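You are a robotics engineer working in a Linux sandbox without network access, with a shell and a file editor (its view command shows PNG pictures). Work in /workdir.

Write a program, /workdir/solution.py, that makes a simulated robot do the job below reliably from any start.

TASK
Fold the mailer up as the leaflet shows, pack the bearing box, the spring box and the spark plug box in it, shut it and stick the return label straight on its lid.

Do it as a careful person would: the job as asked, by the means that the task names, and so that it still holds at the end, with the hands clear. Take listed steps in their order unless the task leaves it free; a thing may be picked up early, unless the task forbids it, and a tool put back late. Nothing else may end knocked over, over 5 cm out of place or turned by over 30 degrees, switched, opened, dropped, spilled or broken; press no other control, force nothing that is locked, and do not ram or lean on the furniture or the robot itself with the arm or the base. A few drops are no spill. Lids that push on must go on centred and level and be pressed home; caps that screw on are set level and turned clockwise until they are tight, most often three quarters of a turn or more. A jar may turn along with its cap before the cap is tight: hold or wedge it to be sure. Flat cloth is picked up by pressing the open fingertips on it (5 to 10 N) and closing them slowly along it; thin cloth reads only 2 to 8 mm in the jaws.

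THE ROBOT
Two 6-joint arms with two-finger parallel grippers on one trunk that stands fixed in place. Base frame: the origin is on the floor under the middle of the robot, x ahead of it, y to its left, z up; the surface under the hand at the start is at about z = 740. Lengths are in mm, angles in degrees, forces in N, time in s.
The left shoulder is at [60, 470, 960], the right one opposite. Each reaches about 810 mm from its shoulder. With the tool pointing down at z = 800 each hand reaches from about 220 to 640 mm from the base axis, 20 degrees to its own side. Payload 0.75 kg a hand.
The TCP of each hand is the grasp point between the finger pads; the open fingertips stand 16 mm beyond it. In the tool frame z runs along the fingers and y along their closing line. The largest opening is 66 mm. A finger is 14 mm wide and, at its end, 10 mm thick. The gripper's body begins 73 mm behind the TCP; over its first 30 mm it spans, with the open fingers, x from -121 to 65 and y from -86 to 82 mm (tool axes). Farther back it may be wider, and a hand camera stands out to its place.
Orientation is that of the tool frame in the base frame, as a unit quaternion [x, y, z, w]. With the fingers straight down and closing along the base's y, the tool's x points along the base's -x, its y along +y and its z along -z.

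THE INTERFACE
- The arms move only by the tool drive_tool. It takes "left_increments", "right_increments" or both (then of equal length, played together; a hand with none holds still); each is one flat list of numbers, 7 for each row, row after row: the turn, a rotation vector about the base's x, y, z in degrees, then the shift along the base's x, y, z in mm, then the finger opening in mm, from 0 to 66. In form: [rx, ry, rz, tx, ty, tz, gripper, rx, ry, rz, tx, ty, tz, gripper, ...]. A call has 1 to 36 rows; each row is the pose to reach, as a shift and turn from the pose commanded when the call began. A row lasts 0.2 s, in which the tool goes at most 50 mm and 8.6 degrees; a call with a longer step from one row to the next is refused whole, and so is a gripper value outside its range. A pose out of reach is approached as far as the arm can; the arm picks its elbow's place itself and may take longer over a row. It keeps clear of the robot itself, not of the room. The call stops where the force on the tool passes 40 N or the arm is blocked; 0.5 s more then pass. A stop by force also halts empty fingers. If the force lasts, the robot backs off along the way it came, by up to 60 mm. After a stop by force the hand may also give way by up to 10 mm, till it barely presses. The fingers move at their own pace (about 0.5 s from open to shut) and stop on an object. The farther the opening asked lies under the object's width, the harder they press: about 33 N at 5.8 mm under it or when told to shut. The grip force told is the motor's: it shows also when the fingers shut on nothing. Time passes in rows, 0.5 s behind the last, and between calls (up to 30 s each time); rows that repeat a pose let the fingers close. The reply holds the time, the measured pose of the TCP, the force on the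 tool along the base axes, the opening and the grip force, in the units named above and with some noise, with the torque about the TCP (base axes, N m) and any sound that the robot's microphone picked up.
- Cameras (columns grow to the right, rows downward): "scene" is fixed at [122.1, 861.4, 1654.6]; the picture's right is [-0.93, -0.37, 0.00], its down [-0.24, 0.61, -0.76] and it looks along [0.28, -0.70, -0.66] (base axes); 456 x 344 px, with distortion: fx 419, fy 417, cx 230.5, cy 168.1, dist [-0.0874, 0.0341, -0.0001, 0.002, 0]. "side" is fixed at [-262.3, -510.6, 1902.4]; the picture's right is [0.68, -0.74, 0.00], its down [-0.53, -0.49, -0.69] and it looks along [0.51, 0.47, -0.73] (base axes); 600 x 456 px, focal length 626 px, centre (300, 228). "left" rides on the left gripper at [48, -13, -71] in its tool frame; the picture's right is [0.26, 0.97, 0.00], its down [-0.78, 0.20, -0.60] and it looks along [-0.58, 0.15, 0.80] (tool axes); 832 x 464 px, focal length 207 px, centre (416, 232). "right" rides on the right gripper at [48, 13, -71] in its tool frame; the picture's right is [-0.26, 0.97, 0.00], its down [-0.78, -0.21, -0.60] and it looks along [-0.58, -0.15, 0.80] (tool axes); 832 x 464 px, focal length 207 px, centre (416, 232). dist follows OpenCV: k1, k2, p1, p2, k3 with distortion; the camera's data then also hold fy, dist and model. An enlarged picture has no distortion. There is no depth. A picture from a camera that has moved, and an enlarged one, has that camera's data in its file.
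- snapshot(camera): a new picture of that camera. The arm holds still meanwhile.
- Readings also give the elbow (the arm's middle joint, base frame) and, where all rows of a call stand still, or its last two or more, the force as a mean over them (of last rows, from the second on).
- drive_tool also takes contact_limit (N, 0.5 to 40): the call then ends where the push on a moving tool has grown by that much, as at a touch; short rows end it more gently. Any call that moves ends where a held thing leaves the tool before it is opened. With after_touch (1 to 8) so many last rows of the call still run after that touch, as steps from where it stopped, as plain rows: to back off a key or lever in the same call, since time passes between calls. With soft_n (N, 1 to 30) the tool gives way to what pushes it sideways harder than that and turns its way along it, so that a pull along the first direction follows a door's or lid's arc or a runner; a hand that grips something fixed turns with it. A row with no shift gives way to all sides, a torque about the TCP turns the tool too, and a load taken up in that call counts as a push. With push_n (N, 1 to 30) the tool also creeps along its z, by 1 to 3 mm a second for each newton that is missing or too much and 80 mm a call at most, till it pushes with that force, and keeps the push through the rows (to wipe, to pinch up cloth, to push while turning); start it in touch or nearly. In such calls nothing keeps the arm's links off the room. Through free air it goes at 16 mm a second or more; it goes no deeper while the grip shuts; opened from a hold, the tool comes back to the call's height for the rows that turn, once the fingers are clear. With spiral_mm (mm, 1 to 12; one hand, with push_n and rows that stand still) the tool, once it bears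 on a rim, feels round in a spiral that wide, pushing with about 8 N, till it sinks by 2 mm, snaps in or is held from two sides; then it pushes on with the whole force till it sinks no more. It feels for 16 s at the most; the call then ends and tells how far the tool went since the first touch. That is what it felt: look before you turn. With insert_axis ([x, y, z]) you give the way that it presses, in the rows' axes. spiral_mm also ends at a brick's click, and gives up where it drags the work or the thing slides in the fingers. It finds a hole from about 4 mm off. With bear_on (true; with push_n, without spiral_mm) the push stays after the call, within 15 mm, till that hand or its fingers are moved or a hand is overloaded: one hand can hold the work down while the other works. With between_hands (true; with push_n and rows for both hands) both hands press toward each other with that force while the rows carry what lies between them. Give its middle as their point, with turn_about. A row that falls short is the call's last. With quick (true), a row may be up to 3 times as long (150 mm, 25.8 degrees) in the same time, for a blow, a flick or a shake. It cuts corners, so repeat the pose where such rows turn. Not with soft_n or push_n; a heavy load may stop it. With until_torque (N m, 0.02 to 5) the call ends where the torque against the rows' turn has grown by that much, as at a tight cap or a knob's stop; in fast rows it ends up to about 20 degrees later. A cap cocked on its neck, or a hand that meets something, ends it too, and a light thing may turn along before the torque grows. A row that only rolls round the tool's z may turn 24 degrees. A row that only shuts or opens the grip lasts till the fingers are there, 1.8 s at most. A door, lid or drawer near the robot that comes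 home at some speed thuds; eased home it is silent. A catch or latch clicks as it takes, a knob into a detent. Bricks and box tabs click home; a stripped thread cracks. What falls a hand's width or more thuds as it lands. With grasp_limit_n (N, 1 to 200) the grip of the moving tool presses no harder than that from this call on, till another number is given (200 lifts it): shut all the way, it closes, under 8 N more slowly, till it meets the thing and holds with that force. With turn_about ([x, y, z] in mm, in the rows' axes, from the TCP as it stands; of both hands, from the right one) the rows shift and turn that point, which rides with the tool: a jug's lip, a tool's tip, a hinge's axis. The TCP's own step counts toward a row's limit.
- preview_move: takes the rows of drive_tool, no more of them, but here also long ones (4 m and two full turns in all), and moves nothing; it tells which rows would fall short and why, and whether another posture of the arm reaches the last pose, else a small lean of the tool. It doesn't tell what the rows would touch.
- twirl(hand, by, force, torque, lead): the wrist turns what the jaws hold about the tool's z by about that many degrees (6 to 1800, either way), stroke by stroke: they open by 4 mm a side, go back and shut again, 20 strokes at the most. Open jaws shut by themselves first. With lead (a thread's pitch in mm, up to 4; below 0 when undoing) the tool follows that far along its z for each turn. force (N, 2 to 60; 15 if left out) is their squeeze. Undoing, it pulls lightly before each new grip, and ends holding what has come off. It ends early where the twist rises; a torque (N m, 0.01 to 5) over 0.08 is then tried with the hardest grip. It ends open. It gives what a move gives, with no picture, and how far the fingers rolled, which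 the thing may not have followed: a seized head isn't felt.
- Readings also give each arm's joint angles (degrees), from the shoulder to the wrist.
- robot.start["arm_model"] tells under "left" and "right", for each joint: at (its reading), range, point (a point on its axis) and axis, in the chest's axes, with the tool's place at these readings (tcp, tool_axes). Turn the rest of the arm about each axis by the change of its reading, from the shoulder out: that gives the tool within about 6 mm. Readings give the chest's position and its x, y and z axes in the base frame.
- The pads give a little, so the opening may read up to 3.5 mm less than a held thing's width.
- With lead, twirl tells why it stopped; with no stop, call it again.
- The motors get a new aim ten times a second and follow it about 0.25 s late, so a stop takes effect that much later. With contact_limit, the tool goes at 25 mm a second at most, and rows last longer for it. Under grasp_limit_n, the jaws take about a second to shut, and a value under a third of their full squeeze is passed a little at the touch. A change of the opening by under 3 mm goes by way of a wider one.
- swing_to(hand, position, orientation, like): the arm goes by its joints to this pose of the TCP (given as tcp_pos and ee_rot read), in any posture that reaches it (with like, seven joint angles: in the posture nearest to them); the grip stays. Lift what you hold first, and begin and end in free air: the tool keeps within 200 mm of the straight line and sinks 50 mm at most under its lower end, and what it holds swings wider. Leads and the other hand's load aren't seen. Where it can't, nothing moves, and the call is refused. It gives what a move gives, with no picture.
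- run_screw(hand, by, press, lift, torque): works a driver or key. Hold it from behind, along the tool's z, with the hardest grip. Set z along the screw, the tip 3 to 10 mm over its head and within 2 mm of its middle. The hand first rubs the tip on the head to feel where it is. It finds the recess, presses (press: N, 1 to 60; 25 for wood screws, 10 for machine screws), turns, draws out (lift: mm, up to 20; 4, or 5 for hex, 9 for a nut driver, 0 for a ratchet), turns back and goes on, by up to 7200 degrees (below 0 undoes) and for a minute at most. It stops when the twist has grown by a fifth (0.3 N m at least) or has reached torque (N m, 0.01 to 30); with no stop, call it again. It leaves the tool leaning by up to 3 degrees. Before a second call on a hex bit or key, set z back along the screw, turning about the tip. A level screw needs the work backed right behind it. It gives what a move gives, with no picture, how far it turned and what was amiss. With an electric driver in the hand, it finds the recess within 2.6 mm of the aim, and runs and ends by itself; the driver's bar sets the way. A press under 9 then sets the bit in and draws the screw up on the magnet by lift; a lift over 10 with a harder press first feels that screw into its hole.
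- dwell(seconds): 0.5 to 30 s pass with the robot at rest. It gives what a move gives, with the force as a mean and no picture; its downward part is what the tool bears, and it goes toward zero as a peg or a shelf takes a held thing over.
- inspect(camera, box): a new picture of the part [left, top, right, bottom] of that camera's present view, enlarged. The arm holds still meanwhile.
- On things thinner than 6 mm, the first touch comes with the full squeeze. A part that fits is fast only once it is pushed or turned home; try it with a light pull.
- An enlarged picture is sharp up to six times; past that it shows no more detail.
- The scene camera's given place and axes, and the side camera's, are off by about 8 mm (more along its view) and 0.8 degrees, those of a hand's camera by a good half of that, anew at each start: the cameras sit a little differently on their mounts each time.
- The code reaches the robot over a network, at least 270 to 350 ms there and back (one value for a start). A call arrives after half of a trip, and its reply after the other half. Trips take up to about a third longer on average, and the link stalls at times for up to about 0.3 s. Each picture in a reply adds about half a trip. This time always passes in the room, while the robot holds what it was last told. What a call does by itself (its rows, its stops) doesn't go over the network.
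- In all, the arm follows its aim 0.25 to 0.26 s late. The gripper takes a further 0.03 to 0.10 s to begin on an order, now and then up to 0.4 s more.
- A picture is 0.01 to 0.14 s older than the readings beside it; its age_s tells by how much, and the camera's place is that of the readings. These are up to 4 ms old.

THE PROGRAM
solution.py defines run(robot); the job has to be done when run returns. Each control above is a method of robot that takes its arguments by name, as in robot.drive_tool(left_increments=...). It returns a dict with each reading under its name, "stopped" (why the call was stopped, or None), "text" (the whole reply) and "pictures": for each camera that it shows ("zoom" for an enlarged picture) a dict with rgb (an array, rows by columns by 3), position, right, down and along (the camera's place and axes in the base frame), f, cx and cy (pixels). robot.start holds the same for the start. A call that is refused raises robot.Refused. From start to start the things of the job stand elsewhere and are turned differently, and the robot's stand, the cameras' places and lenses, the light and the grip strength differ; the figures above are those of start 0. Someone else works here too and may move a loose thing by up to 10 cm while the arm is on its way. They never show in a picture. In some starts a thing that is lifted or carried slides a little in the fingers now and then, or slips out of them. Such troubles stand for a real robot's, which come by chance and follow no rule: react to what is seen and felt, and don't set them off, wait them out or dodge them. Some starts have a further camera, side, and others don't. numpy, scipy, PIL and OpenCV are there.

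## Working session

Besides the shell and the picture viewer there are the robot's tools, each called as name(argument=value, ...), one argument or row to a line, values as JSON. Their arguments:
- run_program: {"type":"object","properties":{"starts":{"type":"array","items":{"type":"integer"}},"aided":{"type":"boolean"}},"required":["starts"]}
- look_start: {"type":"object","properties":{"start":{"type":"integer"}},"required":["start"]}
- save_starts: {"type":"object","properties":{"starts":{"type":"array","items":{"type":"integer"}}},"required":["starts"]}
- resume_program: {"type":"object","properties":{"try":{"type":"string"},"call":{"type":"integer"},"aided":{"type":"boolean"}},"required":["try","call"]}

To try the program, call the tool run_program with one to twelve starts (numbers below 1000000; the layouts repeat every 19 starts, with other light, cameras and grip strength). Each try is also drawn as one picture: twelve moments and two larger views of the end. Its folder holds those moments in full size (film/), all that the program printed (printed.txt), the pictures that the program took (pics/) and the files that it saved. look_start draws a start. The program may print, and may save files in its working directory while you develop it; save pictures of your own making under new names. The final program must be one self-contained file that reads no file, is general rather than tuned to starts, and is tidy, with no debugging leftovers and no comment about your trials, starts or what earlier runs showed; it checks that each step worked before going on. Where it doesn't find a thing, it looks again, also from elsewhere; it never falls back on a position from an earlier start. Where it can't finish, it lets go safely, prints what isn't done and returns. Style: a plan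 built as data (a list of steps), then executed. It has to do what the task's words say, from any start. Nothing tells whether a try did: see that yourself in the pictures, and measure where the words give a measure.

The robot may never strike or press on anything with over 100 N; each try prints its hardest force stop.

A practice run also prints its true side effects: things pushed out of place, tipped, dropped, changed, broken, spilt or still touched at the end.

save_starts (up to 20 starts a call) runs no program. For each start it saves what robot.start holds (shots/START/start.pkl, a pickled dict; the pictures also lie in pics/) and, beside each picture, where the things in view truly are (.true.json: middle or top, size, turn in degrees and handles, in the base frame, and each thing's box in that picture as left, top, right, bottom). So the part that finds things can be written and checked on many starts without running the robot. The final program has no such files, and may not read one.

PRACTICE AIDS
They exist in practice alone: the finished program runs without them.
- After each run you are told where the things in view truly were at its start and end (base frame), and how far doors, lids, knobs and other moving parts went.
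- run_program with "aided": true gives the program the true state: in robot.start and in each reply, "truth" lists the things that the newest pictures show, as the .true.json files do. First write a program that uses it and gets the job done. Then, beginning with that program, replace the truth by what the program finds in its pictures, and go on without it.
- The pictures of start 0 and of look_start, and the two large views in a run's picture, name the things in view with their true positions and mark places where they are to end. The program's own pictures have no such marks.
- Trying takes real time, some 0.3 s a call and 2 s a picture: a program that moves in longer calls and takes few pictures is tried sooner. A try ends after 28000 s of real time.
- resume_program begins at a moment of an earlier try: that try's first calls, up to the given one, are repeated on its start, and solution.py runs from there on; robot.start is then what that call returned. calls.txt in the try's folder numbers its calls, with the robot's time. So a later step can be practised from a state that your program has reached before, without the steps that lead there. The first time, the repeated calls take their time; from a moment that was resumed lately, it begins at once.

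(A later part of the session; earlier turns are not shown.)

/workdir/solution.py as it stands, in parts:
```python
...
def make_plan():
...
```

```bash
cd /workdir; cat s/b_bot.py; cat s/g_job.py; cat w/ed.py; cat w/glue.py
```

```text
# ---------------------------------------------------------------- moving

class Key:
    """A pose to pass through, in the frame of the move.

    p: where the point `at` (tool axes, from between the fingertips) goes; R: tool axes; grip: the opening;
    push: the force that the fingertips exert; rows: how long it takes; swing: go there by the joints.
    """

    def __init__(self, p=None, R=None, grip=None, push=(0, 0, 0), rows=None, at=(0, 0, 0), swing=False):
        self.p, self.R, self.grip, self.push = p, R, grip, vec(push)
        self.rows, self.at, self.swing = rows, vec(at), swing


class Arm:
    """What is known of one arm: the errors of its readings, and what it was last told."""

    def __init__(self, hand):
        self.hand, self.offset, self.trail = hand, np.zeros(6), np.zeros(6)
        self.command = self.q = self.push = self.grip = self.adrift = None

    def read(self, reply):
        """The joint angles as the motors read them."""
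        h = self.hand
        near = np.radians(np.delete(reply[h + '_joint angles'], 2)) * SENSE[h]
        q = inverse(h, vec(reply[h + '_tcp_pos']), Rotation.from_quat(reply[h + '_ee_rot']).as_matrix(), near)
        return near if q is None else q

    def tips(self, q=None):
        """The point between the fingertips and the tool axes; by default where they were last sent."""
        p, R = forward(self.hand, self.q if q is None else q)
        return p + R[:, 2] * TIP, R

    def ease(self, frame, keys, q):
        """The least leeway of the joints on the way from q through these keys."""
        try:
            return min(leeway(q), *(leeway(row[0]) for row in self.route(frame, [Key(), *keys], q)))
        except Failed:
            return -1

    def route(self, frame, keys, q=None, count=None):
        """Joint angles, push and opening for each row through these keys, or through the first few of them."""
        h, q, push, grip, rows = self.hand, self.q if q is None else q, self.push, self.grip, []
        for i, key in enumerate(keys[:count]):
            p0, R0 = self.tips(q)
            R1 = R0 if key.R is None else frame.R @ key.R
            p1 = p0 if key.p is None else frame.out(key.p) - R1 @ key.at
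            push1, grip1, q0 = frame.R @ key.push, grip if key.grip is None else key.grip, q
            if key.swing:
                q1 = max(postures(h, p1 - R1[:, 2] * TIP, R1), default=None,
                         key=lambda q: min(self.ease(frame, keys[i + 1:], q), 12))
                if leeway(q1) < 0:
                    raise Failed(f'the {h} hand cannot reach {np.round(p1)}')
                n = key.rows or int(np.degrees(abs(q1 - q0) * vec(0.25, 0.25, 0.2, 0.14, 0.16, 0.13)).max() * 1.3) + 2
            else:
                spin = rotvec(R1 @ R0.T)
                n = key.rows or int(max(np.linalg.norm(p1 - p0) / 25, np.linalg.norm(spin) / 5)) + 1
            for t in np.arange(1, n + 1) / n:
                if key.swing:
                    q = raised(h, q0 + (q1 - q0) * t, lowest(h, q0)[2] * (1 - t) + lowest(h, q1)[2] * t)
                else:
                    R = turn(spin * t) @ R0
                    near, q = q, inverse(h, p0 + (p1 - p0) * t - R[:, 2] * TIP, R, q)
                    if leeway(q) < 0 or abs(q - near).max() > 1:
                        raise Failed(f'the {h} hand cannot go straight to {np.round(p1)}')
                rows.append((q, push + (push1 - push) * t, grip + (grip1 - grip) * t if key.rows else grip1))
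            push, grip = push1, grip1
        return rows

    def advance(self, q, push, grip):
        """The pose and opening to command so that the soft joints come to rest at q."""
        h = self.hand
        load = give(h, q, push)
        self.trail = np.clip(self.trail + np.degrees(q + load - self.q - give(h, q, self.push)) / 0.08, -1, 1)
        self.q, self.push, self.grip = q, push, grip
        sag, play = droop(h, q)
        return (*forward(h, q - self.offset - sag + play * self.trail + load), grip)


class Motion:
    """Both arms, driven in true coordinates."""

    def __init__(self, robot):
        self.robot, self.reply, self.heard = robot, robot.start, ''
        self.arms = {h: Arm(h) for h in HANDS}

    def anchor(self, hand):
        """Make the command known by aiming the arm at where it stands."""
        arm = self.arms[hand]
        q = arm.read(self.reply)
        p, R = arm.command = forward(hand, q - droop(hand, q)[0])
        try:
            self.reply = self.robot.swing_to(hand=hand, position=list(p), orientation=list(Rotation.from_matrix(R).as_quat()),
                                             like=self.reply[hand + '_joint angles'])
            arm.adrift = False
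        except self.robot.Refused:
            arm.adrift = True
        return q

    def settle(self, hand):
        """Start afresh from where the arm stands."""
        arm = self.arms[hand]
        arm.q, arm.push, arm.trail = self.anchor(hand) + arm.offset, np.zeros(3), np.zeros(6)
        if arm.grip is None:
            arm.grip = float(np.clip(self.reply[hand + '_opening'], 0, 66))

    def verify(self, hand):
        """In free air: start afresh if the arm is not where it was sent."""
        arm = self.arms[hand]
        if arm.adrift or self.astray(hand) > 6 or abs(arm.read(self.reply) + arm.offset - arm.q).max() > 0.3:
            self.settle(hand)

    def astray(self, hand):
        """How far the fingertips are from where they were sent."""
        arm = self.arms[hand]
        return np.linalg.norm(arm.tips(arm.read(self.reply) + arm.offset)[0] - arm.tips()[0])

    def bodies(self, hand):
        """The convex parts of the gripper and the arm, where the readings put them."""
        p, R, joints, _ = chain(hand, self.arms[hand].read(self.reply))
        cube = block(*[(-42, 42)] * 3)
        return ([p + (part + Z * TIP) @ R.T for part in gripper_parts(self.opening(hand))]
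                + [np.vstack([joints[i] + cube, joints[i + 1] + cube]) for i in (1, 2)])

    def opening(self, hand):
        return self.reply[hand + '_opening']

    def can(self, hand, frame, keys):
        try:
            return bool(self.arms[hand].route(frame, keys))
        except Failed:
            return False

    def go(self, frame, keys, carrying=False):
        """Play the keys of one hand or both together. After an opening swing, make sure of where the arm has got to."""
        routes, self.heard = {h: self.arms[h].route(frame, k) for h, k in keys.items()}, ''
        swings = {h: self.arms[h].route(frame, k, count=1) for h, k in keys.items() if k[0].swing}
        if swings:
            self.play(swings, carrying)
            for h in swings:
                self.verify(h)
            routes = {h: self.arms[h].route(frame, k[k[0].swing:]) for h, k in keys.items() if k[k[0].swing:]}
        if routes:
            self.play(routes, carrying)

    def play(self, routes, carrying):
        """Unless carrying, what leaves the jaws is no reason to stop."""
        rows = [{h: self.arms[h].advance(*r[min(i, len(r) - 1)]) for h, r in routes.items()}
                for i in range(max(map(len, routes.values())))]
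        while rows:
            rows = self.paced(rows)
            count = -(-len(rows) // -(-len(rows) // 36))
            why = self.send(rows[:count])
            if why and not carrying and 'left the tool' in why:
                count = int(re.search(r'row (\d+)', why)[1]) - 1
                idle = {h: (*arm.command, arm.grip) for h, arm in self.arms.items()}
                rows = [{**idle, **row} for row in rows]
                for h in HANDS:
                    self.anchor(h)
            elif why:
                for h in HANDS:
                    self.settle(h)
                raise Failed(why)
            rows = rows[count:]

    def paced(self, rows):
        """The rows, with more put in wherever a step would be too long."""
        last, paced = {h: self.arms[h].command for h in rows[0]}, []
        for row in rows:
            steps = {h: (p - last[h][0], rotvec(R @ last[h][1].T)) for h, (p, R, _) in row.items()}
            n = int(max(max(np.linalg.norm(d) / 49, np.linalg.norm(r) / 8.5) for d, r in steps.values())) + 1
            paced += [{h: (last[h][0] + d * t, turn(r * t) @ last[h][1], row[h][2]) for h, (d, r) in steps.items()}
                      for t in np.arange(1, n + 1) / n]
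            last = row
        return paced

    def send(self, rows):
        """One call; tells why it ended early, if it did."""
        increments = {}
        for h in rows[0]:
            p0, R0 = self.arms[h].command
            increments[h + '_increments'] = [float(v) for p, R, grip in (row[h] for row in rows)
                                             for v in (*rotvec(R @ R0.T), *(p - p0), grip)]
            self.arms[h].command = rows[-1][h][:2]
        self.reply = self.robot.drive_tool(**increments)
        lines = self.reply['text'].splitlines()
        self.heard += ''.join(line for line in lines if line.startswith('heard'))
        return self.reply['stopped'] or next((line for line in lines if 'out of reach' in line), None)

    def wait(self, seconds):
        self.reply = self.robot.dwell(seconds=seconds)


# ---------------------------------------------------------------- the plan

class Step:
    """what: in words; action, details: the method and its arguments; hold: how the mailer is held meanwhile;
    bends: the angles that it should leave hinges at; least: the angles that show it is done;
    slack: how much less will do after two tries; locks: those hinges then stay as they are; tries: how often to try.
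    """

    def __init__(self, what, action, *details, hold=None, bends=None, least=None, slack=0, locks=False, tries=4):
        self.what, self.action, self.details, self.hold = what, action, details, hold
        self.bends, self.least, self.slack, self.locks, self.tries = bends or {}, least or {}, slack, locks, tries


def ear_steps(hand):
    hold, front, back = (OTHER[hand], 'clamp'), f'{hand} front ear', f'{hand} back ear'
    return [Step(f'fold the {front} in', Job.fold_ear, hand, 'front', hold=hold, bends={front: 91}, least={front: 68}),
            Step(f'fold the {back} in', Job.fold_ear, hand, 'back', hold=hold, bends={back: 93, front: 86, 'back': 75},
                 least={back: 68}),
            Step(f'set the {front} square again', Job.fold_ear, hand, 'front', 104, 1, hold=hold, bends={front: 91},
                 least={front: 85}, slack=8)]


def side_steps(hand):
    hold, outer, inner = (OTHER[hand], 'clamp'), f'{hand} outer', f'{hand} inner'
    square = dict.fromkeys([outer, inner, f'{hand} front ear', f'{hand} back ear'], 90)
    return [Step('stand the back wall upright', Job.nudge_back_wall, hand, hold=hold, bends={'back': 87},
                 least={'back': 83}, slack=5),
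            Step(f'lift the {hand} side flap', Job.nick, hand, SIDE_FLAP[hand], 4, 52, hold=hold, bends={inner: 8}, least={inner: 3.5}),
            Step(f'raise the {hand} side', Job.raise_side, hand, hold=hold, bends={outer: 48, inner: 14}, least={outer: 32}),
            Step(f'roll the {hand} side over and lock it', Job.roll_side, hand, hold=hold, bends=square,
                 least={outer: 82, inner: 80}, locks=True)]


def make_plan():
    by_right, by_left = ('right', 'press', (0, -6), (14, 0), (-1, 0, 0)), ('left', 'press', (15, 15), (-16, 4), (1, 0, 0))
    by_flap, by_wall = ('right', 'press', (214, 0), (9, 0), (-1, 0, 0)), ('right', 'steady')
    return [
        Step('look round', Job.survey),
        *(Step(f'move the {name} out of the way', Job.make_room, name) for name in BOXES),
        Step('lay the blank square', Job.slide, 'back', tries=10),
        Step('lift the lid end', Job.nick, 'left', LID_FLAP, 3.8, 40, hold=by_right, bends={'back': 5}, least={'back': 2}),
        Step('raise the back wall', Job.lift, 'left', LID_FLAP, 68, 12, 2.2, 12, hold=by_right,
             bends={'back': 30, 'lid': 0}, least={'back': 24}),
        Step('turn the blank', Job.slide, 'front', tries=6),
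        Step('lift the front edge', Job.nick, 'right', FRONT_FLAP, 2.7, 36, hold=by_left, bends={'front': 9}, least={'front': 5}),
        Step('raise the front wall', Job.lift, 'right', FRONT_FLAP, 100, 9, 2.5, 0.5, hold=by_left,
             bends={'front': 53}, least={'front': 32}),
        Step('fold the back wall up', Job.set_back_wall, hold=by_flap,
             bends={'back': 87, 'lid': 0, 'left back ear': -12, 'right back ear': -12}, least={'back': 84}, slack=6),
        Step('fold the front wall up', Job.set_front_wall, hold=by_flap,
             bends={'front': 87, 'left front ear': -9, 'right front ear': -9}, least={'front': 74}),
        Step('lay the tray square', Job.carry, 'ears', hold=('right', 'clamp')),
        *ear_steps('right'),
        Step('bring the tray to the middle', Job.carry, 'tray', hold=('left', 'clamp', 32, 12)),
        *ear_steps('left'), *side_steps('left'), *side_steps('right'),
        *(Step(f'pack the {name}', Job.pack, name, tries=6) for name in BOXES),
        Step('fold the right wing in', Job.fold_wing, 'right', hold=('left', 'clamp', 32, 12),
             bends={'right wing': 92, 'lid': 2}, least={'right wing': 78}),
        Step('fold the left wing in', Job.fold_wing, 'left', hold=('right', 'clamp', 28, 8),
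             bends={'left wing': 92, 'lid': 2}, least={'left wing': 78}),
        Step('crease the tuck', Job.crease_tuck, hold=by_wall, bends={'tuck': 50, 'lid': 3}, least={'tuck': 32}),
        Step('shut the lid', Job.shut, hold=by_wall, bends={'lid': 92, 'tuck': 90}, least={'lid': 84}),
        Step('stick the label on', Job.stick_label, tries=8),
        Step('press the label down', Job.press_label, tries=2),
        Step('press the lid home', Job.press_home, tries=2),
    ]


class Job(Labelling):
    """Carries out the steps: each is checked, and tried again if it has not worked."""

    laying = None

    def reached(self, step):
        done = all(self.angles[hinge] >= least - step.slack * (self.tries > 1) for hinge, least in step.least.items())
        if done and step.locks:
            self.locked.update(step.bends)
        return done

    def withdraw(self, hand):
        """Back a hand away from whatever it touches."""
        p, R = self.m.arms[hand].tips()
        grip = min(66, max(self.m.opening(hand), 0) + 12)
        for way in (-R[:, 2] * 80 + Z * 10, Z * 80, -R[:, 2] * 30):
            try:
                return self.go(WORLD, **{hand: [Key(grip=grip, rows=3), Key(p + way, rows=6)]})
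            except Failed:
                pass

    def stand_back(self):
        """Set down a box, and take the hands off the mailer."""
        if 'left' in self.loads:
            self.put_back()
        for hand in self.free_hands():
            if self.m.arms[hand].tips()[0][2] < TABLE + 200:
                self.withdraw(hand)
        self.let_go()

    def keep_in_place(self, step):
        """If the open mailer has been moved far from where it was last laid, lay it there again."""
        if step.action in (Job.slide, Job.carry):
            self.laying = step
        elif self.laying and self.angles['lid'] < 45 and not self.mailer.near(self.station(*self.laying.details), 40, 15):
            self.attempt(self.laying, False)

    def attempt(self, step, after_trouble):
        if after_trouble:
            self.stand_back()
        if self.errors and step.action is not Job.survey:
            if after_trouble:
                self.look(step.bends, step.bends)
            if step.least and self.reached(step):
                return True
            self.keep_in_place(step)
            self.secure(step.hold)
        step.action(self, *step.details)
        if step.least:
            self.look(step.bends, step.least)
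        return self.reached(step)

    def perform(self, step):
        trouble = None
        for self.tries in range(step.tries):
            try:
                if self.attempt(step, bool(trouble)):
                    return
                trouble = None
            except (Failed, self.m.robot.Refused) as why:
                trouble = why
            print(f'{self.m.reply["time"]:.0f} s, {step.what}: {trouble or "it does not stay"}')
        raise Failed(trouble or 'it does not stay')

    def finish(self):
        for _ in range(3):
            try:
                self.stand_back()
                return self.go(WORLD, **{hand: [gaze(hand, 400, 330, 420, 180, (480, 250))] for hand in self.free_hands()})
            except (Failed, self.m.robot.Refused) as why:
                print(f'clear the hands: {why}')


def run(robot):
    job, plan = Job(Motion(robot)), make_plan()
    for i, step in enumerate(plan):
        try:
            job.perform(step)
        except Failed as why:
            print(f'Could not {step.what}: {why}.', 'Not done:', *(f'- {rest.what}' for rest in plan[i:]), sep='\n')
            break
    else:
        print('The mailer is folded, packed, shut and labelled.')
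    job.finish()
def sub(p,*pairs):
    p='/workdir/s/'+p; s=open(p).read()
    for a,b in zip(pairs[::2],pairs[1::2]):
        if isinstance(a,tuple):
            i=s.index(a[0]); j=s.index(a[1],i) if a[1] else len(s); s=s[:i]+b+s[j:]
        else:
            assert a in s,a; s=s.replace(a,b)
    open(p,'w').write(s)

def experiment(j,plan):
    try: experiment2(j,plan)
    except Failed as e: print('FAILED',e)
def experiment2(j,plan):
    global JAW_SLOPE
    K=int(re.findall(r'\d+',os.getcwd())[-1]); mode={11:'air',30:'relay',125:'relay',49:'air3',68:'long'}[K]
    j.i=0; j.survey(); j.i=35
    spot=Frame(440,45,-90,TABLE); true=j.mailer; j.mailer=Frame(370,20,-91); j.peel_label(); j.mailer=true; key=j.label_key
    print(mode)
    def pr(tag,snap=False):
        s=''; L=None
        if snap:
            r=j.m.robot.snapshot(camera='right'); T={t['name']:t for t in r['truth']}; L=T.get('return label',{})
            s=f"label {spot.into(L['centre']).round() if L else ''} {L.get('yaw')} {L.get('tilt')}"
        F=spot.R.T@j.m.reply['right_force']
        if snap: print(tag,f"F{F.round()}",s)
        return F,L
    j.m.wait(20)
    for _ in range({'air':1,'air3':3}.get(mode,0)):
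        j.go(right=[Key(grip=8,rows=3),Key(rows=3)]); j.go(right=[Key(grip=0,rows=3),Key(rows=3)]); j.m.wait(15)
    if mode=='long': [j.m.wait(30) for _ in range(4)]
    JAW_SLOPE=33.0; z=20
    j.go(spot,False,right=[key((0,0,120),swing=True),key((0,0,z+15)),key((0,0,z),rows=4)],left=[Key((-60, 10, 110), aim(lean(-30, 0), -X), 0, swing=True)]); pr('low',1)
    pin=lambda: j.go(spot, left=[Key((-5, 22, 30)), Key((-5, 22, 2), rows=4), Key(push=-Z * 15, rows=4),Key(push=-Z * 15, rows=3)])
    pin()
    j.go(spot, right=[key((0,0,z+4),10,rows=3),Key(rows=2)]); pr('open',1)
    if mode=='relay':
        j.go(spot, right=[key((0,0,z+4),10,4,rows=3)]); j.go(spot,left=[Key(rows=3),Key((-5,22,40))]); j.m.wait(15)
        j.go(spot,right=[key((0,0,70),rows=10)]); pr('lifted',1); j.m.wait(25)
        j.go(spot,right=[key((0,0,z),rows=8)]); pin(); j.go(spot, right=[key((0,0,z+4),10,rows=3),Key(rows=2)]); pr('open',1)
    k=key((0,0,z+4),10); way=polar(j.label_grip[0]-90)
    def pull(R=None,p=k.p):
        Fs=[]
        for s in (3,6,9,12,16,20,25,30):
            j.go(spot,right=[Key(p+way*s,R,rows=2)]); F,L=pr(s); Fs.append(int(F@way))
            if F@way<-24: break
        print(Fs); pr('pulled',1); return Fs[-1]<-13
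    if not pull(): return
    j.go(spot,right=[Key(k.p,k.R,rows=6)]); j.go(spot,right=[Key(grip=24,rows=4)]); pr('wide',1)
    j.m.robot.inspect(camera='right',box=[316,200,556,400])
    j.go(spot,right=[Key(grip=10,rows=4)])
    if not pull(): return
    JAW_SLOPE=72.0; R=key().R; p=k.p*(1,1,0)+Z*16
    j.go(spot,right=[Key(p,R,rows=12)]); pr('steep',1)
    if not pull(R,p): return
    j.go(spot,right=[Key(k.p,k.R,rows=10)]); j.go(spot,right=[Key(k.p,k.R@turn(Z*50),rows=8)]); pr('roll',1)
    pull()
```

```bash
cd /workdir; grep -n ", True, " s/*.py; grep -n "def go" -A14 s/c_watch.py s/d_fold.py | head -60; cat runs/086_start196/printed.txt 2>/dev/null | tail -20; ls runs | tail -15
```

```text
s/e_pack.py:113:        self.go(place, True, left=[Key(p + Z * 20, rows=2), Key(p - grip[:, 2] * 70 + Z * 20)])
s/e_pack.py:127:        self.go(place, True, left=[Key(p - grip[:, 2] * 70 + Z * 20, grip, swing=True), Key(p + Z * 20), Key(p + Z, rows=3)])
s/e_pack.py:137:            self.go(WORLD, True, left=[Key((p[0], y, max(p[2], TABLE + 105))) for y in (p[1], max(p[1], 320))])
s/e_pack.py:186:        self.go(None, True, left=[Key((-300, -50, 130), R, swing=True)], right=[self.parked('right')])
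s/e_pack.py:188:        self.go(None, True, left=[Key(above)])
s/e_pack.py:195:        self.go(None, True, left=[Key(p + (-x / 10, 0, 25)), Key(p, rows=4)])
s/f_label.py:60:                self.go(self.label, True, right=[self.label_key((0, 5, 90), swing=True)])
s/f_label.py:77:        self.go(self.label, True, right=[key((0, 0, 8), rows=3), key((0, 3, 25), rows=5), key((0, 8, 50), rows=6), key((0, 5, 90), rows=6)])
s/f_label.py:88:        self.go(spot, True, right=[key((0, 0, 90), swing=True), key((0, 0, HOVER))])
s/f_label.py:100:            self.go(aimed, True, right=[key((0, 0, HOVER), rows=4)])
s/f_label.py:120:        self.go(spot, True, left=[Key((-60, 10, 70), aim(lean(-30, 0), -X), 0, swing=True)])
s/f_label.py:121:        self.go(aimed, True, right=[key((0, 3, 28), rows=3), key((0, 1, 12), rows=6)])
s/c_watch.py:38:    def go(self, frame=None, carrying=False, **keys):
s/c_watch.py-39-        self.fresh = False
s/c_watch.py-40-        self.m.go(frame or self.mailer, keys, carrying)
s/c_watch.py-41-
s/c_watch.py-42-    def where(self, hand):
s/c_watch.py-43-        p, R = self.m.arms[hand].tips()
s/c_watch.py-44-        return self.mailer.into(p), self.mailer.R.T @ R
s/c_watch.py-45-
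s/c_watch.py-46-    def feeder(self):
s/c_watch.py-47-        return [self.label.out(part) for part in FEEDER] if self.label else []
s/c_watch.py-48-
s/c_watch.py-49-    def shoot(self, *hands):
s/c_watch.py-50-        self.m.wait(0.5)
s/c_watch.py-51-        shots = [Shot(self.m, hand, self.feeder()) for hand in hands]
s/c_watch.py-52-        return [shot.corrected(self.errors[shot.hand]) for shot in shots] if self.errors else shots
1806 s, stick the label on: stopped in row 10 (right hand): the held thing left the tool; the commanded pose is now the measured one
1835 s, stick the label on: the label is not where it was
1875 s, stick the label on: the label is not to be seen
1892 s, stick the label on: the label is not to be seen
1920 s, stick the label on: the label is not where it was
1950 s, stick the label on: the label is not where it was
1982 s, stick the label on: the label is not where it was
2010 s, stick the label on: the label is not where it was
FAILED 35 stick the label on the label is not where it was | front=89 back=90 lid=94 tuck=82 lo=90 li=90 lfe=90 lbe=90 lw=94 ro=90 ri=90 rfe=90 rbe=90 rw=100
085_start154
085_start155
085_start163
086_start195
086_start196
086_start197
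086_start198
086_start199
086_start200
086_start201
086_start202
086_start203
086_start204
086_start205
086_start206
```

```bash
cd /workdir; sed -i 's/self\.go(\(self\.label\|spot\|aimed\), True, /self.go(\1, /' s/f_label.py; grep -n "self.go" s/f_label.py; cat s/[a-w]_*.py > solution.py; python3 -m py_compile solution.py && python3 -c "
import solution; print(len(solution.make_plan()))"; wc solution.py; cp solution.py old/solution_087.py; cp -r s old/s_087; diff old/solution_085.py solution.py
```

```text
46:        self.go(place, left=upright if self.m.can('left', place, upright) else leaning)
60:                self.go(self.label, right=[self.label_key((0, 5, 90), swing=True)])
72:        self.go(self.label, right=[key((0, 0, 30), 66, 60, swing=True)])
76:        self.go(self.label, right=[key((0, 0, 0), 26, 30), key((0, -3, 0), 26, rows=4), key(rows=5), key(rows=2)])
77:        self.go(self.label, right=[key((0, 0, 8), rows=3), key((0, 3, 25), rows=5), key((0, 8, 50), rows=6), key((0, 5, 90), rows=6)])
88:        self.go(spot, right=[key((0, 0, 90), swing=True), key((0, 0, HOVER))])
100:            self.go(aimed, right=[key((0, 0, HOVER), rows=4)])
110:                self.go(self.label_spot(), left=[Key((0, 22, 20)), Key((0, 22, 2), rows=3), Key(push=-Z * force, rows=5)])
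111:                return self.go(aimed, right=way)
120:        self.go(spot, left=[Key((-60, 10, 70), aim(lean(-30, 0), -X), 0, swing=True)])
121:        self.go(aimed, right=[key((0, 3, 28), rows=3), key((0, 1, 12), rows=6)])
123:        self.go(spot, left=[Key(rows=3), Key((0, 22, 15)), Key((-60, 10, 60))])
38
 1951 12861 99182 solution.py
1702c1702
<                 self.go(self.label, True, right=[self.label_key((0, 5, 90), swing=True)])
---
>                 self.go(self.label, right=[self.label_key((0, 5, 90), swing=True)])
1719c1719
<         self.go(self.label, True, right=[key((0, 0, 8), rows=3), key((0, 3, 25), rows=5), key((0, 8, 50), rows=6), key((0, 5, 90), rows=6)])
---
>         self.go(self.label, right=[key((0, 0, 8), rows=3), key((0, 3, 25), rows=5), key((0, 8, 50), rows=6), key((0, 5, 90), rows=6)])
1730c1730
<         self.go(spot, True, right=[key((0, 0, 90), swing=True), key((0, 0, HOVER))])
---
>         self.go(spot, right=[key((0, 0, 90), swing=True), key((0, 0, HOVER))])
1742c1742
<             self.go(aimed, True, right=[key((0, 0, HOVER), rows=4)])
---
>             self.go(aimed, right=[key((0, 0, HOVER), rows=4)])
1744a1745,1759
>     def slip_off(self, aimed):
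>         """The left hand pins the label's far end while the right lets go; after a stop it pins again, more lightly."""
>         key = self.label_key
>         way = [key((0, 1, 16), 10, rows=3), key((0, 1, 16), 10, 10, rows=5), key((0, 1, 8), 10, 32, rows=6),
>                key((0, 1, 8), 10, 54, rows=4), key((0, 0, 80), 10, 54)]
>         for force in (15, 12, 9):
>             try:
>                 self.go(self.label_spot(), left=[Key((0, 22, 20)), Key((0, 22, 2), rows=3), Key(push=-Z * force, rows=5)])
>                 return self.go(aimed, right=way)
>             except Failed as why:
>                 print(f'{self.m.reply["time"]:.0f} s, pin the label: {why}')
>                 p = aimed.into(self.m.arms['right'].tips()[0])
>                 way = way[np.argmin([np.linalg.norm(mark.p - p) for mark in way]):]
>         raise Failed('the right hand does not come off the label')
> 
1746d1760
<         """The right hand lowers the label; the left pins its far end while the right slips off."""
1748,1752c1762,1764
<         self.go(spot, True, left=[Key((-60, 10, 70), aim(lean(-30, 0), -X), 0, swing=True)])
<         self.go(aimed, True, right=[key((0, 3, 28), rows=3), key((0, 1, 12), rows=6)])
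<         self.go(spot, left=[Key((0, 22, 20)), Key((0, 22, 2), rows=3), Key(push=-Z * 15, rows=5)])
<         self.go(aimed, right=[key((0, 1, 16), 10, rows=3), key((0, 1, 16), 10, 10, rows=5), key((0, 1, 8), 10, 32, rows=6),
<                               key((0, 1, 8), 10, 54, rows=4), key((0, 0, 80), 10, 54)])
---
>         self.go(spot, left=[Key((-60, 10, 70), aim(lean(-30, 0), -X), 0, swing=True)])
>         self.go(aimed, right=[key((0, 3, 28), rows=3), key((0, 1, 12), rows=6)])
>         self.slip_off(aimed)
```

run_program(
  starts=[156,157,158,159,160,161,162,164,165,166,167,215],
)

```text
start 156: the program ran to its end; ended at 1950 s after 613 calls; force stops 0; side effects: none; picture: runs/087_start156/film.png
truly, at the start (base frame, mm): mailer middle [346.0, 52.0, 741.0], turned -113.0 degrees; bearing box middle [511.0, 381.0, 749.0], turned 169.0 degrees; mailer inside top [349.0, 50.0, 743.0], turned -113.0 degrees; spring box middle [602.0, 274.0, 749.0], turned -28.0 degrees; spark plug box middle [310.0, 335.0, 751.0], turned -79.0 degrees; return label middle [436.0, -357.0, 815.0], turned -66.0 degrees; mailer left wall top middle [412.0, 208.0, 741.0], turned to 0.0 degrees (shut 90.0, open 0.0); mailer left inner wall middle [426.0, 239.0, 741.0], turned to 0.0 degrees (shut 90.0, open 0.0); mailer left front ear middle [315.0, 200.0, 741.0], turned to -0.0 degrees (shut 90.0, open 0.0); mailer left outer wall middle [399.0, 176.0, 741.0], turned to -0.0 degrees (shut 90.0, open 0.0); mailer right outer wall middle [293.0, -73.0, 741.0], turned to -0.0 degrees (shut 90.0, open 0.0); mailer right front ear middle [217.0, -29.0, 741.0], turned to -0.0 degrees (shut 90.0, open 0.0); mailer right wall top middle [279.0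, -105.0, 741.0], turned to 0.0 degrees (shut 90.0, open 0.0); mailer left back ear middle [474.0, 133.0, 741.0], turned to 0.0 degrees (shut 90.0, open 0.0); mailer front wall middle [265.0, 86.0, 741.0], turned to 0.0 degrees (shut 90.0, open 0.0); mailer right back ear middle [377.0, -97.0, 741.0], turned to 0.0 degrees (shut 90.0, open 0.0)
truly, at the end (base frame, mm): mailer middle [354.0, 31.0, 741.0], turned -89.0 degrees; bearing box middle [357.0, 74.0, 752.0], turned -89.0 degrees; mailer inside top [358.0, 31.0, 743.0], turned -89.0 degrees; spring box middle [360.0, -16.0, 752.0], turned 2.0 degrees; spark plug box middle [359.0, 26.0, 754.0], turned 1.0 degrees; return label middle [354.0, 11.0, 804.0], turned -88.0 degrees; label feeder middle [475.0, -339.0, 777.0], turned -66.0 degrees; mailer left wall top middle [352.0, 131.0, 804.0], turned to 90.8 degrees (shut 90.0, open 0.0); mailer left back ear middle [383.0, 132.0, 771.0], turned to 89.5 degrees (shut 90.0, open 0.0); mailer left outer wall middle [352.0, 135.0, 773.0], turned to 89.6 degrees (shut 90.0, open 0.0); mailer left lid wing middle [354.0, 122.0, 779.0], turned to 93.7 degrees (shut 90.0, open 0.0); mailer left inner wall middle [352.0, 127.0, 773.0], turned to 88.5 degrees (shut 90.0, open 0.0); mailer right wall top middle [356.0, -69.0, 805.0], turned to 90.1 degrees (shut 90.0, open 0.0); mailer left front ear middle [320.0, 130.0, 772.0], turned to 89.5 degrees (shut 90.0, open 0.0); mailer right back ear middle [387.0, -68.0, 771.0], turned to 89.5 degrees (shut 90.0, open 0.0); mailer right outer wall middle [357.0, -72.0, 773.0], turned to 89.6 degrees (shut 90.0, open 0.0)
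truly, parts that move: mailer left wall top turns from 90 (shut) to 0 (open) degrees: 0 at the start, -0.2 to 99.3 on the way, 90.8 at the end; mailer left inner wall turns from 90 (shut) to 0 (open) degrees: 0 at the start, 0 to 100.2 on the way, 88.5 at the end; mailer left front ear turns from 90 (shut) to 0 (open) degrees: -0 at the start, -21.1 to 152.4 on the way, 89.5 at the end; mailer left outer wall turns from 90 (shut) to 0 (open) degrees: -0 at the start, -0 to 90.5 on the way, 89.6 at the end; mailer right outer wall turns from 90 (shut) to 0 (open) degrees: -0 at the start, -0 to 90.4 on the way, 89.6 at the end; mailer right front ear turns from 90 (shut) to 0 (open) degrees: -0 at the start, -21.1 to 152.5 on the way, 89.5 at the end; mailer right wall top turns from 90 (shut) to 0 (open) degrees: 0 at the start, -0.2 to 99.7 on the way, 90.1 at the end; mailer left back ear turns from 90 (shut) to 0 (open) degrees: 0 at the start, -28.2 to 154.7 on the way, 89.5 at the end
The mailer is folded, packed, shut and labelled.

start 157: the program ran to its end; ended at 2029 s after 639 calls; force stops 0; side effects: none; picture: runs/087_start157/film.png
truly, at the start (base frame, mm): mailer middle [465.0, 20.0, 741.0], turned 106.0 degrees; bearing box middle [551.0, 372.0, 749.0], turned -24.0 degrees; mailer inside top [461.0, 19.0, 743.0], turned 106.0 degrees; spring box middle [332.0, 302.0, 749.0], turned 6.0 degrees; spark plug box middle [669.0, 286.0, 751.0], turned -102.0 degrees; return label middle [440.0, -383.0, 815.0], turned -73.0 degrees; mailer back wall middle [380.0, -4.0, 741.0], turned to -0.0 degrees (shut 90.0, open 0.0); mailer lid middle [297.0, -27.0, 741.0], turned to -0.0 degrees (shut 90.0, open 0.0); mailer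 right inner wall middle [410.0, 216.0, 741.0], turned to 0.0 degrees (shut 90.0, open 0.0); mailer left lid wing middle [328.0, -138.0, 741.0], turned to 0.0 degrees (shut 90.0, open 0.0); mailer left back ear middle [415.0, -124.0, 741.0], turned to 0.0 degrees (shut 90.0, open 0.0); mailer right wall top middle [419.0, 183.0, 741.0], turned to 0.0 degrees (shut 90.0, open 0.0); mailer tuck flap middle [217.0, -50.0, 741.0], turned to -0.0 degrees (shut 90.0, open 0.0); mailer right lid wing middle [265.0, 84.0, 741.0], turned to 0.0 degrees (shut 90.0, open 0.0); mailer right front ear middle [515.0, 164.0, 741.0], turned to -0.0 degrees (shut 90.0, open 0.0); mailer right back ear middle [348.0, 117.0, 741.0], turned to 0.0 degrees (shut 90.0, open 0.0)
truly, at the end (base frame, mm): mailer middle [367.0, 19.0, 741.0], turned -95.0 degrees; bearing box middle [375.0, 64.0, 752.0], turned -94.0 degrees; mailer inside top [371.0, 18.0, 743.0], turned -95.0 degrees; spring box middle [370.0, -28.0, 752.0], turned 174.0 degrees; spark plug box middle [375.0, 14.0, 754.0], turned -5.0 degrees; return label middle [364.0, -1.0, 804.0], turned -94.0 degrees; label feeder middle [481.0, -370.0, 777.0], turned -73.0 degrees; mailer left wall top middle [375.0, 119.0, 805.0], turned to 90.2 degrees (shut 90.0, open 0.0); mailer left outer wall middle [375.0, 122.0, 773.0], turned to 89.6 degrees (shut 90.0, open 0.0); mailer left back ear middle [406.0, 116.0, 771.0], turned to 89.5 degrees (shut 90.0, open 0.0); mailer left lid wing middle [375.0, 109.0, 779.0], turned to 93.3 degrees (shut 90.0, open 0.0); mailer left inner wall middle [375.0, 115.0, 773.0], turned to 89.1 degrees (shut 90.0, open 0.0); mailer left front ear middle [343.0, 121.0, 772.0], turned to 89.5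 degrees (shut 90.0, open 0.0); mailer right wall top middle [359.0, -81.0, 804.0], turned to 91.5 degrees (shut 90.0, open 0.0); mailer right back ear middle [390.0, -84.0, 771.0], turned to 89.5 degrees (shut 90.0, open 0.0); mailer right outer wall middle [359.0, -85.0, 773.0], turned to 89.6 degrees (shut 90.0, open 0.0)
truly, parts that move: mailer back wall turns from 90 (shut) to 0 (open) degrees: -0 at the start, -0.1 to 146.7 on the way, 91.2 at the end; mailer lid turns from 90 (shut) to 0 (open) degrees: -0 at the start, -3.8 to 91.2 on the way, 91.2 at the end; mailer right inner wall turns from 90 (shut) to 0 (open) degrees: 0 at the start, 0 to 100.6 on the way, 87.9 at the end; mailer left lid wing turns from 90 (shut) to 0 (open) degrees: 0 at the start, -0.1 to 156.1 on the way, 93.3 at the end; mailer left back ear turns from 90 (shut) to 0 (open) degrees: 0 at the start, -24.8 to 150.8 on the way, 89.5 at the end; mailer right wall top turns from 90 (shut) to 0 (open) degrees: 0 at the start, -0.2 to 99.4 on the way, 91.5 at the end; mailer tuck flap turns from 90 (shut) to 0 (open) degrees: -0 at the start, -0.1 to 122.8 on the way, 88.4 at the end; mailer right lid wing turns from 90 (shut) to 0 (open) degrees: 0 at the start, -0.1 to 161.4 on the way, 95.3 at the end
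The mailer is folded, packed, shut and labelled.

start 158: the program ran to its end; ended at 1882 s after 614 calls; force stops 0; side effects: none; picture: runs/087_start158/film.png
truly, at the start (base frame, mm): mailer middle [350.0, 54.0, 741.0], turned -74.0 degrees; bearing box middle [527.0, 412.0, 749.0], turned 84.0 degrees; mailer inside top [354.0, 55.0, 743.0], turned -74.0 degrees; spring box middle [377.0, 371.0, 749.0], turned 9.0 degrees; spark plug box middle [436.0, 281.0, 751.0], turned -114.0 degrees; return label middle [469.0, -239.0, 815.0], turned -91.0 degrees; mailer front wall middle [266.0, 29.0, 741.0], turned to 0.0 degrees (shut 90.0, open 0.0); mailer right front ear middle [303.0, -91.0, 741.0], turned to -0.0 degrees (shut 90.0, open 0.0); mailer right outer wall middle [389.0, -76.0, 741.0], turned to -0.0 degrees (shut 90.0, open 0.0); mailer left inner wall middle [293.0, 250.0, 741.0], turned to 0.0 degrees (shut 90.0, open 0.0); mailer right wall top middle [398.0, -109.0, 741.0], turned to 0.0 degrees (shut 90.0, open 0.0); mailer left front ear middle [232.0, 149.0, 741.0], turned to -0.0 degrees (shut 90.0, open 0.0); mailer back wall middle [435.0, 79.0, 741.0], turned to -0.0 degrees (shut 90.0, open 0.0); mailer right inner wall middle [408.0, -142.0, 741.0], turned to 0.0 degrees (shut 90.0, open 0.0); mailer left back ear middle [398.0, 198.0, 741.0], turned to 0.0 degrees (shut 90.0, open 0.0); mailer left lid wing middle [486.0, 214.0, 741.0], turned to 0.0 degrees (shut 90.0, open 0.0)
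truly, at the end (base frame, mm): mailer middle [368.0, 81.0, 741.0], turned -90.0 degrees; bearing box middle [370.0, 129.0, 752.0], turned -179.0 degrees; mailer inside top [372.0, 81.0, 743.0], turned -90.0 degrees; spring box middle [372.0, 36.0, 752.0], turned 180.0 degrees; spark plug box middle [373.0, 78.0, 754.0], turned -180.0 degrees; return label middle [365.0, 60.0, 804.0], turned -90.0 degrees; mailer left wall top middle [368.0, 181.0, 805.0], turned to 88.6 degrees (shut 90.0, open 0.0); label feeder middle [512.0, -240.0, 777.0], turned -91.0 degrees; mailer left back ear middle [399.0, 181.0, 772.0], turned to 89.5 degrees (shut 90.0, open 0.0); mailer left lid wing middle [370.0, 173.0, 779.0], turned to 91.8 degrees (shut 90.0, open 0.0); mailer left outer wall middle [368.0, 185.0, 773.0], turned to 89.6 degrees (shut 90.0, open 0.0); mailer left inner wall middle [368.0, 178.0, 774.0], turned to 90.8 degrees (shut 90.0, open 0.0); mailer left front ear middle [337.0, 181.0, 772.0], turned to 89.5 degrees (shut 90.0, open 0.0); mailer lid middle [369.0, 81.0, 802.0], turned to 92.1 degrees (shut 90.0, open 0.0); mailer back wall middle [424.0, 81.0, 773.0], turned to 90.3 degrees (shut 90.0, open 0.0); mailer tuck flap middle [314.0, 81.0, 772.0], turned to 87.4 degrees (shut 90.0, open 0.0)
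truly, parts that move: mailer front wall turns from 90 (shut) to 0 (open) degrees: 0 at the start, 0 to 147 on the way, 90.2 at the end; mailer right front ear turns from 90 (shut) to 0 (open) degrees: -0 at the start, -25.1 to 152 on the way, 89.5 at the end; mailer right outer wall turns from 90 (shut) to 0 (open) degrees: -0 at the start, -0 to 90.5 on the way, 89.6 at the end; mailer left inner wall turns from 90 (shut) to 0 (open) degrees: 0 at the start, 0 to 99.9 on the way, 90.8 at the end; mailer right wall top turns from 90 (shut) to 0 (open) degrees: 0 at the start, -0.3 to 98.7 on the way, 92.2 at the end; mailer left front ear turns from 90 (shut) to 0 (open) degrees: -0 at the start, -10.8 to 151.9 on the way, 89.5 at the end; mailer back wall turns from 90 (shut) to 0 (open) degrees: -0 at the start, -0 to 147 on the way, 90.3 at the end; mailer right inner wall turns from 90 (shut) to 0 (open) degrees: 0 at the start, 0 to 100.1 on the way, 87.2 at the end
The mailer is folded, packed, shut and labelled.

start 159: the program ran to its end; ended at 2013 s after 654 calls; force stops 0; side effects: none; picture: runs/087_start159/film.png
truly, at the start (base frame, mm): mailer middle [341.0, -58.0, 741.0], turned -72.0 degrees; bearing box middle [378.0, 351.0, 749.0], turned 80.0 degrees; mailer inside top [345.0, -56.0, 743.0], turned -72.0 degrees; spring box middle [603.0, 205.0, 749.0], turned -155.0 degrees; spark plug box middle [318.0, 221.0, 751.0], turned 16.0 degrees; return label middle [500.0, -309.0, 815.0], turned -90.0 degrees; mailer left inner wall middle [276.0, 136.0, 741.0], turned to 0.0 degrees (shut 90.0, open 0.0); mailer left wall top middle [287.0, 104.0, 741.0], turned to 0.0 degrees (shut 90.0, open 0.0); mailer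 left back ear middle [384.0, 88.0, 741.0], turned to 0.0 degrees (shut 90.0, open 0.0); mailer front wall middle [258.0, -85.0, 741.0], turned to 0.0 degrees (shut 90.0, open 0.0); mailer left outer wall middle [298.0, 71.0, 741.0], turned to -0.0 degrees (shut 90.0, open 0.0); mailer left lid wing middle [470.0, 107.0, 741.0], turned to 0.0 degrees (shut 90.0, open 0.0); mailer left front ear middle [219.0, 34.0, 741.0], turned to -0.0 degrees (shut 90.0, open 0.0); mailer right front ear middle [298.0, -203.0, 741.0], turned to -0.0 degrees (shut 90.0, open 0.0); mailer right outer wall middle [384.0, -186.0, 741.0], turned to -0.0 degrees (shut 90.0, open 0.0); mailer back wall middle [425.0, -30.0, 741.0], turned to -0.0 degrees (shut 90.0, open 0.0)
truly, at the end (base frame, mm): mailer middle [359.0, 28.0, 741.0], turned -85.0 degrees; mailer inside top [363.0, 28.0, 743.0], turned -85.0 degrees; spring box middle [367.0, -17.0, 752.0], turned -176.0 degrees; spark plug box middle [367.0, 23.0, 754.0], turned -175.0 degrees; return label middle [360.0, 6.0, 804.0], turned -82.0 degrees; label feeder middle [543.0, -309.0, 777.0], turned -90.0 degrees; mailer left wall top middle [350.0, 127.0, 804.0], turned to 90.8 degrees (shut 90.0, open 0.0); mailer left back ear middle [381.0, 130.0, 771.0], turned to 89.5 degrees (shut 90.0, open 0.0); mailer left outer wall middle [350.0, 131.0, 773.0], turned to 89.6 degrees (shut 90.0, open 0.0); mailer left lid wing middle [352.0, 118.0, 779.0], turned to 92.4 degrees (shut 90.0, open 0.0); mailer right wall top middle [368.0, -72.0, 804.0], turned to 90.9 degrees (shut 90.0, open 0.0); mailer left inner wall middle [350.0, 124.0, 773.0], turned to 88.6 degrees (shut 90.0, open 0.0); mailer left front ear middle [318.0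, 124.0, 772.0], turned to 89.5 degrees (shut 90.0, open 0.0); mailer right outer wall middle [368.0, -75.0, 773.0], turned to 89.6 degrees (shut 90.0, open 0.0); mailer right back ear middle [399.0, -69.0, 771.0], turned to 89.5 degrees (shut 90.0, open 0.0); mailer right inner wall middle [368.0, -68.0, 773.0], turned to 88.4 degrees (shut 90.0, open 0.0)
truly, parts that move: mailer left inner wall turns from 90 (shut) to 0 (open) degrees: 0 at the start, -0.1 to 100.8 on the way, 88.6 at the end; mailer left wall top turns from 90 (shut) to 0 (open) degrees: 0 at the start, -0.1 to 98.3 on the way, 90.8 at the end; mailer left back ear turns from 90 (shut) to 0 (open) degrees: 0 at the start, -31.4 to 152.4 on the way, 89.5 at the end; mailer front wall turns from 90 (shut) to 0 (open) degrees: 0 at the start, 0 to 146.2 on the way, 89.9 at the end; mailer left outer wall turns from 90 (shut) to 0 (open) degrees: -0 at the start, -0 to 90.5 on the way, 89.6 at the end; mailer left lid wing turns from 90 (shut) to 0 (open) degrees: 0 at the start, 0 to 154.8 on the way, 92.4 at the end; mailer left front ear turns from 90 (shut) to 0 (open) degrees: -0 at the start, -22.6 to 152.3 on the way, 89.5 at the end; mailer right front ear turns from 90 (shut) to 0 (open) degrees: -0 at the start, -22.6 to 152.3 on the way, 89.5 at the end
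782 s, set the right front ear square again: it does not stay
816 s, set the right front ear square again: it does not stay
The mailer is folded, packed, shut and labelled.

start 160: the program ran to its end; ended at 2088 s after 673 calls; force stops 1, the hardest at 40 N; side effects: none; picture: runs/087_start160/film.png
truly, at the start (base frame, mm): mailer middle [330.0, 39.0, 741.0], turned -86.0 degrees; bearing box middle [405.0, 373.0, 749.0], turned -7.0 degrees; mailer inside top [334.0, 39.0, 743.0], turned -86.0 degrees; spring box middle [446.0, 529.0, 749.0], turned 154.0 degrees; spark plug box middle [295.0, 346.0, 751.0], turned 39.0 degrees; return label middle [451.0, -312.0, 815.0], turned -82.0 degrees; mailer front wall middle [243.0, 32.0, 741.0], turned to -0.0 degrees (shut 90.0, open 0.0); mailer right front ear middle [253.0, -92.0, 741.0], turned to -0.0 degrees (shut 90.0, open 0.0); mailer right outer wall middle [341.0, -96.0, 741.0], turned to -0.0 degrees (shut 90.0, open 0.0); mailer back wall middle [418.0, 46.0, 741.0], turned to -0.0 degrees (shut 90.0, open 0.0); mailer right wall top middle [343.0, -131.0, 741.0], turned to 0.0 degrees (shut 90.0, open 0.0); mailer left front ear middle [234.0, 157.0, 741.0], turned to -0.0 degrees (shut 90.0, open 0.0); mailer right back ear middle [426.0, -79.0, 741.0], turned to 0.0 degrees (shut 90.0, open 0.0); mailer left outer wall middle [320.0, 173.0, 741.0], turned to -0.0 degrees (shut 90.0, open 0.0); mailer right inner wall middle [346.0, -165.0, 741.0], turned to 0.0 degrees (shut 90.0, open 0.0); mailer left back ear middle [407.0, 170.0, 741.0], turned to 0.0 degrees (shut 90.0, open 0.0)
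truly, at the end (base frame, mm): mailer middle [355.0, 31.0, 741.0], turned -88.0 degrees; bearing box middle [358.0, 77.0, 752.0], turned -177.0 degrees; mailer inside top [359.0, 31.0, 743.0], turned -88.0 degrees; spring box middle [362.0, -14.0, 752.0], turned -177.0 degrees; spark plug box middle [365.0, 30.0, 754.0], turned 3.0 degrees; return label middle [355.0, 11.0, 804.0], turned -88.0 degrees; label feeder middle [493.0, -307.0, 777.0], turned -82.0 degrees; mailer left wall top middle [351.0, 131.0, 805.0], turned to 90.1 degrees (shut 90.0, open 0.0); mailer left back ear middle [382.0, 132.0, 771.0], turned to 89.5 degrees (shut 90.0, open 0.0); mailer left outer wall middle [351.0, 134.0, 773.0], turned to 89.6 degrees (shut 90.0, open 0.0); mailer left lid wing middle [352.0, 122.0, 779.0], turned to 91.0 degrees (shut 90.0, open 0.0); mailer left inner wall middle [351.0, 127.0, 774.0], turned to 89.2 degrees (shut 90.0, open 0.0); mailer right wall top middle [359.0, -70.0, 805.0], turned to 86.6 degrees (shut 90.0, open 0.0); mailer left front ear middle [319.0, 129.0, 772.0], turned to 89.5 degrees (shut 90.0, open 0.0); mailer right back ear middle [390.0, -68.0, 771.0], turned to 89.5 degrees (shut 90.0, open 0.0); mailer right outer wall middle [359.0, -73.0, 773.0], turned to 89.6 degrees (shut 90.0, open 0.0)
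truly, parts that move: mailer front wall turns from 90 (shut) to 0 (open) degrees: -0 at the start, -0 to 146.7 on the way, 89.1 at the end; mailer right front ear turns from 90 (shut) to 0 (open) degrees: -0 at the start, -24.1 to 152.3 on the way, 89.5 at the end; mailer right outer wall turns from 90 (shut) to 0 (open) degrees: -0 at the start, -0 to 90.4 on the way, 89.6 at the end; mailer back wall turns from 90 (shut) to 0 (open) degrees: -0 at the start, -0 to 150.4 on the way, 91.2 at the end; mailer right wall top turns from 90 (shut) to 0 (open) degrees: 0 at the start, -0.2 to 100 on the way, 86.6 at the end; mailer left front ear turns from 90 (shut) to 0 (open) degrees: -0 at the start, -10.3 to 152.1 on the way, 89.5 at the end; mailer right back ear turns from 90 (shut) to 0 (open) degrees: 0 at the start, -37.3 to 146.6 on the way, 89.5 at the end; mailer left outer wall turns from 90 (shut) to 0 (open) degrees: -0 at the start, -0 to 90.4 on the way, 89.6 at the end
318 s, lift the front edge: stopped in row 19 (left hand): the force on the tool passed its limit at 40 N (the readings are from after the stop); the commanded pose is now the measured one
482 s, fold the back wall up: it does not stay
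1314 s, pack the bearing box: stopped in row 5 (left hand): the held thing left the tool; the commanded pose is now the measured one
1437 s, pack the spring box: stopped in row 5 (left hand): the held thing left the tool; the commanded pose is now the measured one
The mailer is folded, packed, shut and labelled.

start 161: the program ran to its end; ended at 1817 s after 582 calls; force stops 0; side effects: none; picture: runs/087_start161/film.png
truly, at the start (base frame, mm): mailer middle [279.0, 47.0, 741.0], turned -91.0 degrees; bearing box middle [337.0, 500.0, 749.0], turned 116.0 degrees; mailer inside top [283.0, 47.0, 743.0], turned -91.0 degrees; spring box middle [511.0, 237.0, 749.0], turned -91.0 degrees; spark plug box middle [479.0, 423.0, 751.0], turned 7.0 degrees; return label middle [451.0, -361.0, 815.0], turned -86.0 degrees; mailer left inner wall middle [283.0, 251.0, 741.0], turned to 0.0 degrees (shut 90.0, open 0.0); mailer left wall top middle [282.0, 217.0, 741.0], turned to 0.0 degrees (shut 90.0, open 0.0); mailer left back ear middle [368.0, 170.0, 741.0], turned to 0.0 degrees (shut 90.0, open 0.0); mailer left outer wall middle [281.0, 182.0, 741.0], turned to -0.0 degrees (shut 90.0, open 0.0); mailer left lid wing middle [456.0, 159.0, 741.0], turned to 0.0 degrees (shut 90.0, open 0.0); mailer left front ear middle [195.0, 173.0, 741.0], turned to -0.0 degrees (shut 90.0, open 0.0); mailer right outer wall middle [277.0, -88.0, 741.0], turned to -0.0 degrees (shut 90.0, open 0.0); mailer back wall middle [367.0, 45.0, 741.0], turned to -0.0 degrees (shut 90.0, open 0.0); mailer right back ear middle [364.0, -80.0, 741.0], turned to 0.0 degrees (shut 90.0, open 0.0); mailer front wall middle [192.0, 48.0, 741.0], turned to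 -0.0 degrees (shut 90.0, open 0.0)
truly, at the end (base frame, mm): mailer middle [355.0, 19.0, 741.0], turned -90.0 degrees; bearing box middle [360.0, 66.0, 752.0], turned 0.0 degrees; mailer inside top [359.0, 19.0, 743.0], turned -90.0 degrees; spring box middle [360.0, -26.0, 752.0], turned -180.0 degrees; spark plug box middle [360.0, 16.0, 754.0], turned 180.0 degrees; return label middle [354.0, -4.0, 804.0], turned -88.0 degrees; label feeder middle [494.0, -358.0, 777.0], turned -86.0 degrees; mailer left wall top middle [354.0, 119.0, 805.0], turned to 89.5 degrees (shut 90.0, open 0.0); mailer left back ear middle [385.0, 119.0, 771.0], turned to 89.5 degrees (shut 90.0, open 0.0); mailer left outer wall middle [354.0, 123.0, 773.0], turned to 89.6 degrees (shut 90.0, open 0.0); mailer right wall top middle [356.0, -81.0, 805.0], turned to 90.3 degrees (shut 90.0, open 0.0); mailer left lid wing middle [355.0, 110.0, 779.0], turned to 92.3 degrees (shut 90.0, open 0.0); mailer left inner wall middle [354.0, 115.0, 774.0], turned to 89.9 degrees (shut 90.0, open 0.0); mailer left front ear middle [322.0, 119.0, 772.0], turned to 89.5 degrees (shut 90.0, open 0.0); mailer right back ear middle [387.0, -81.0, 771.0], turned to 89.5 degrees (shut 90.0, open 0.0); mailer right outer wall middle [356.0, -85.0, 773.0], turned to 89.6 degrees (shut 90.0, open 0.0)
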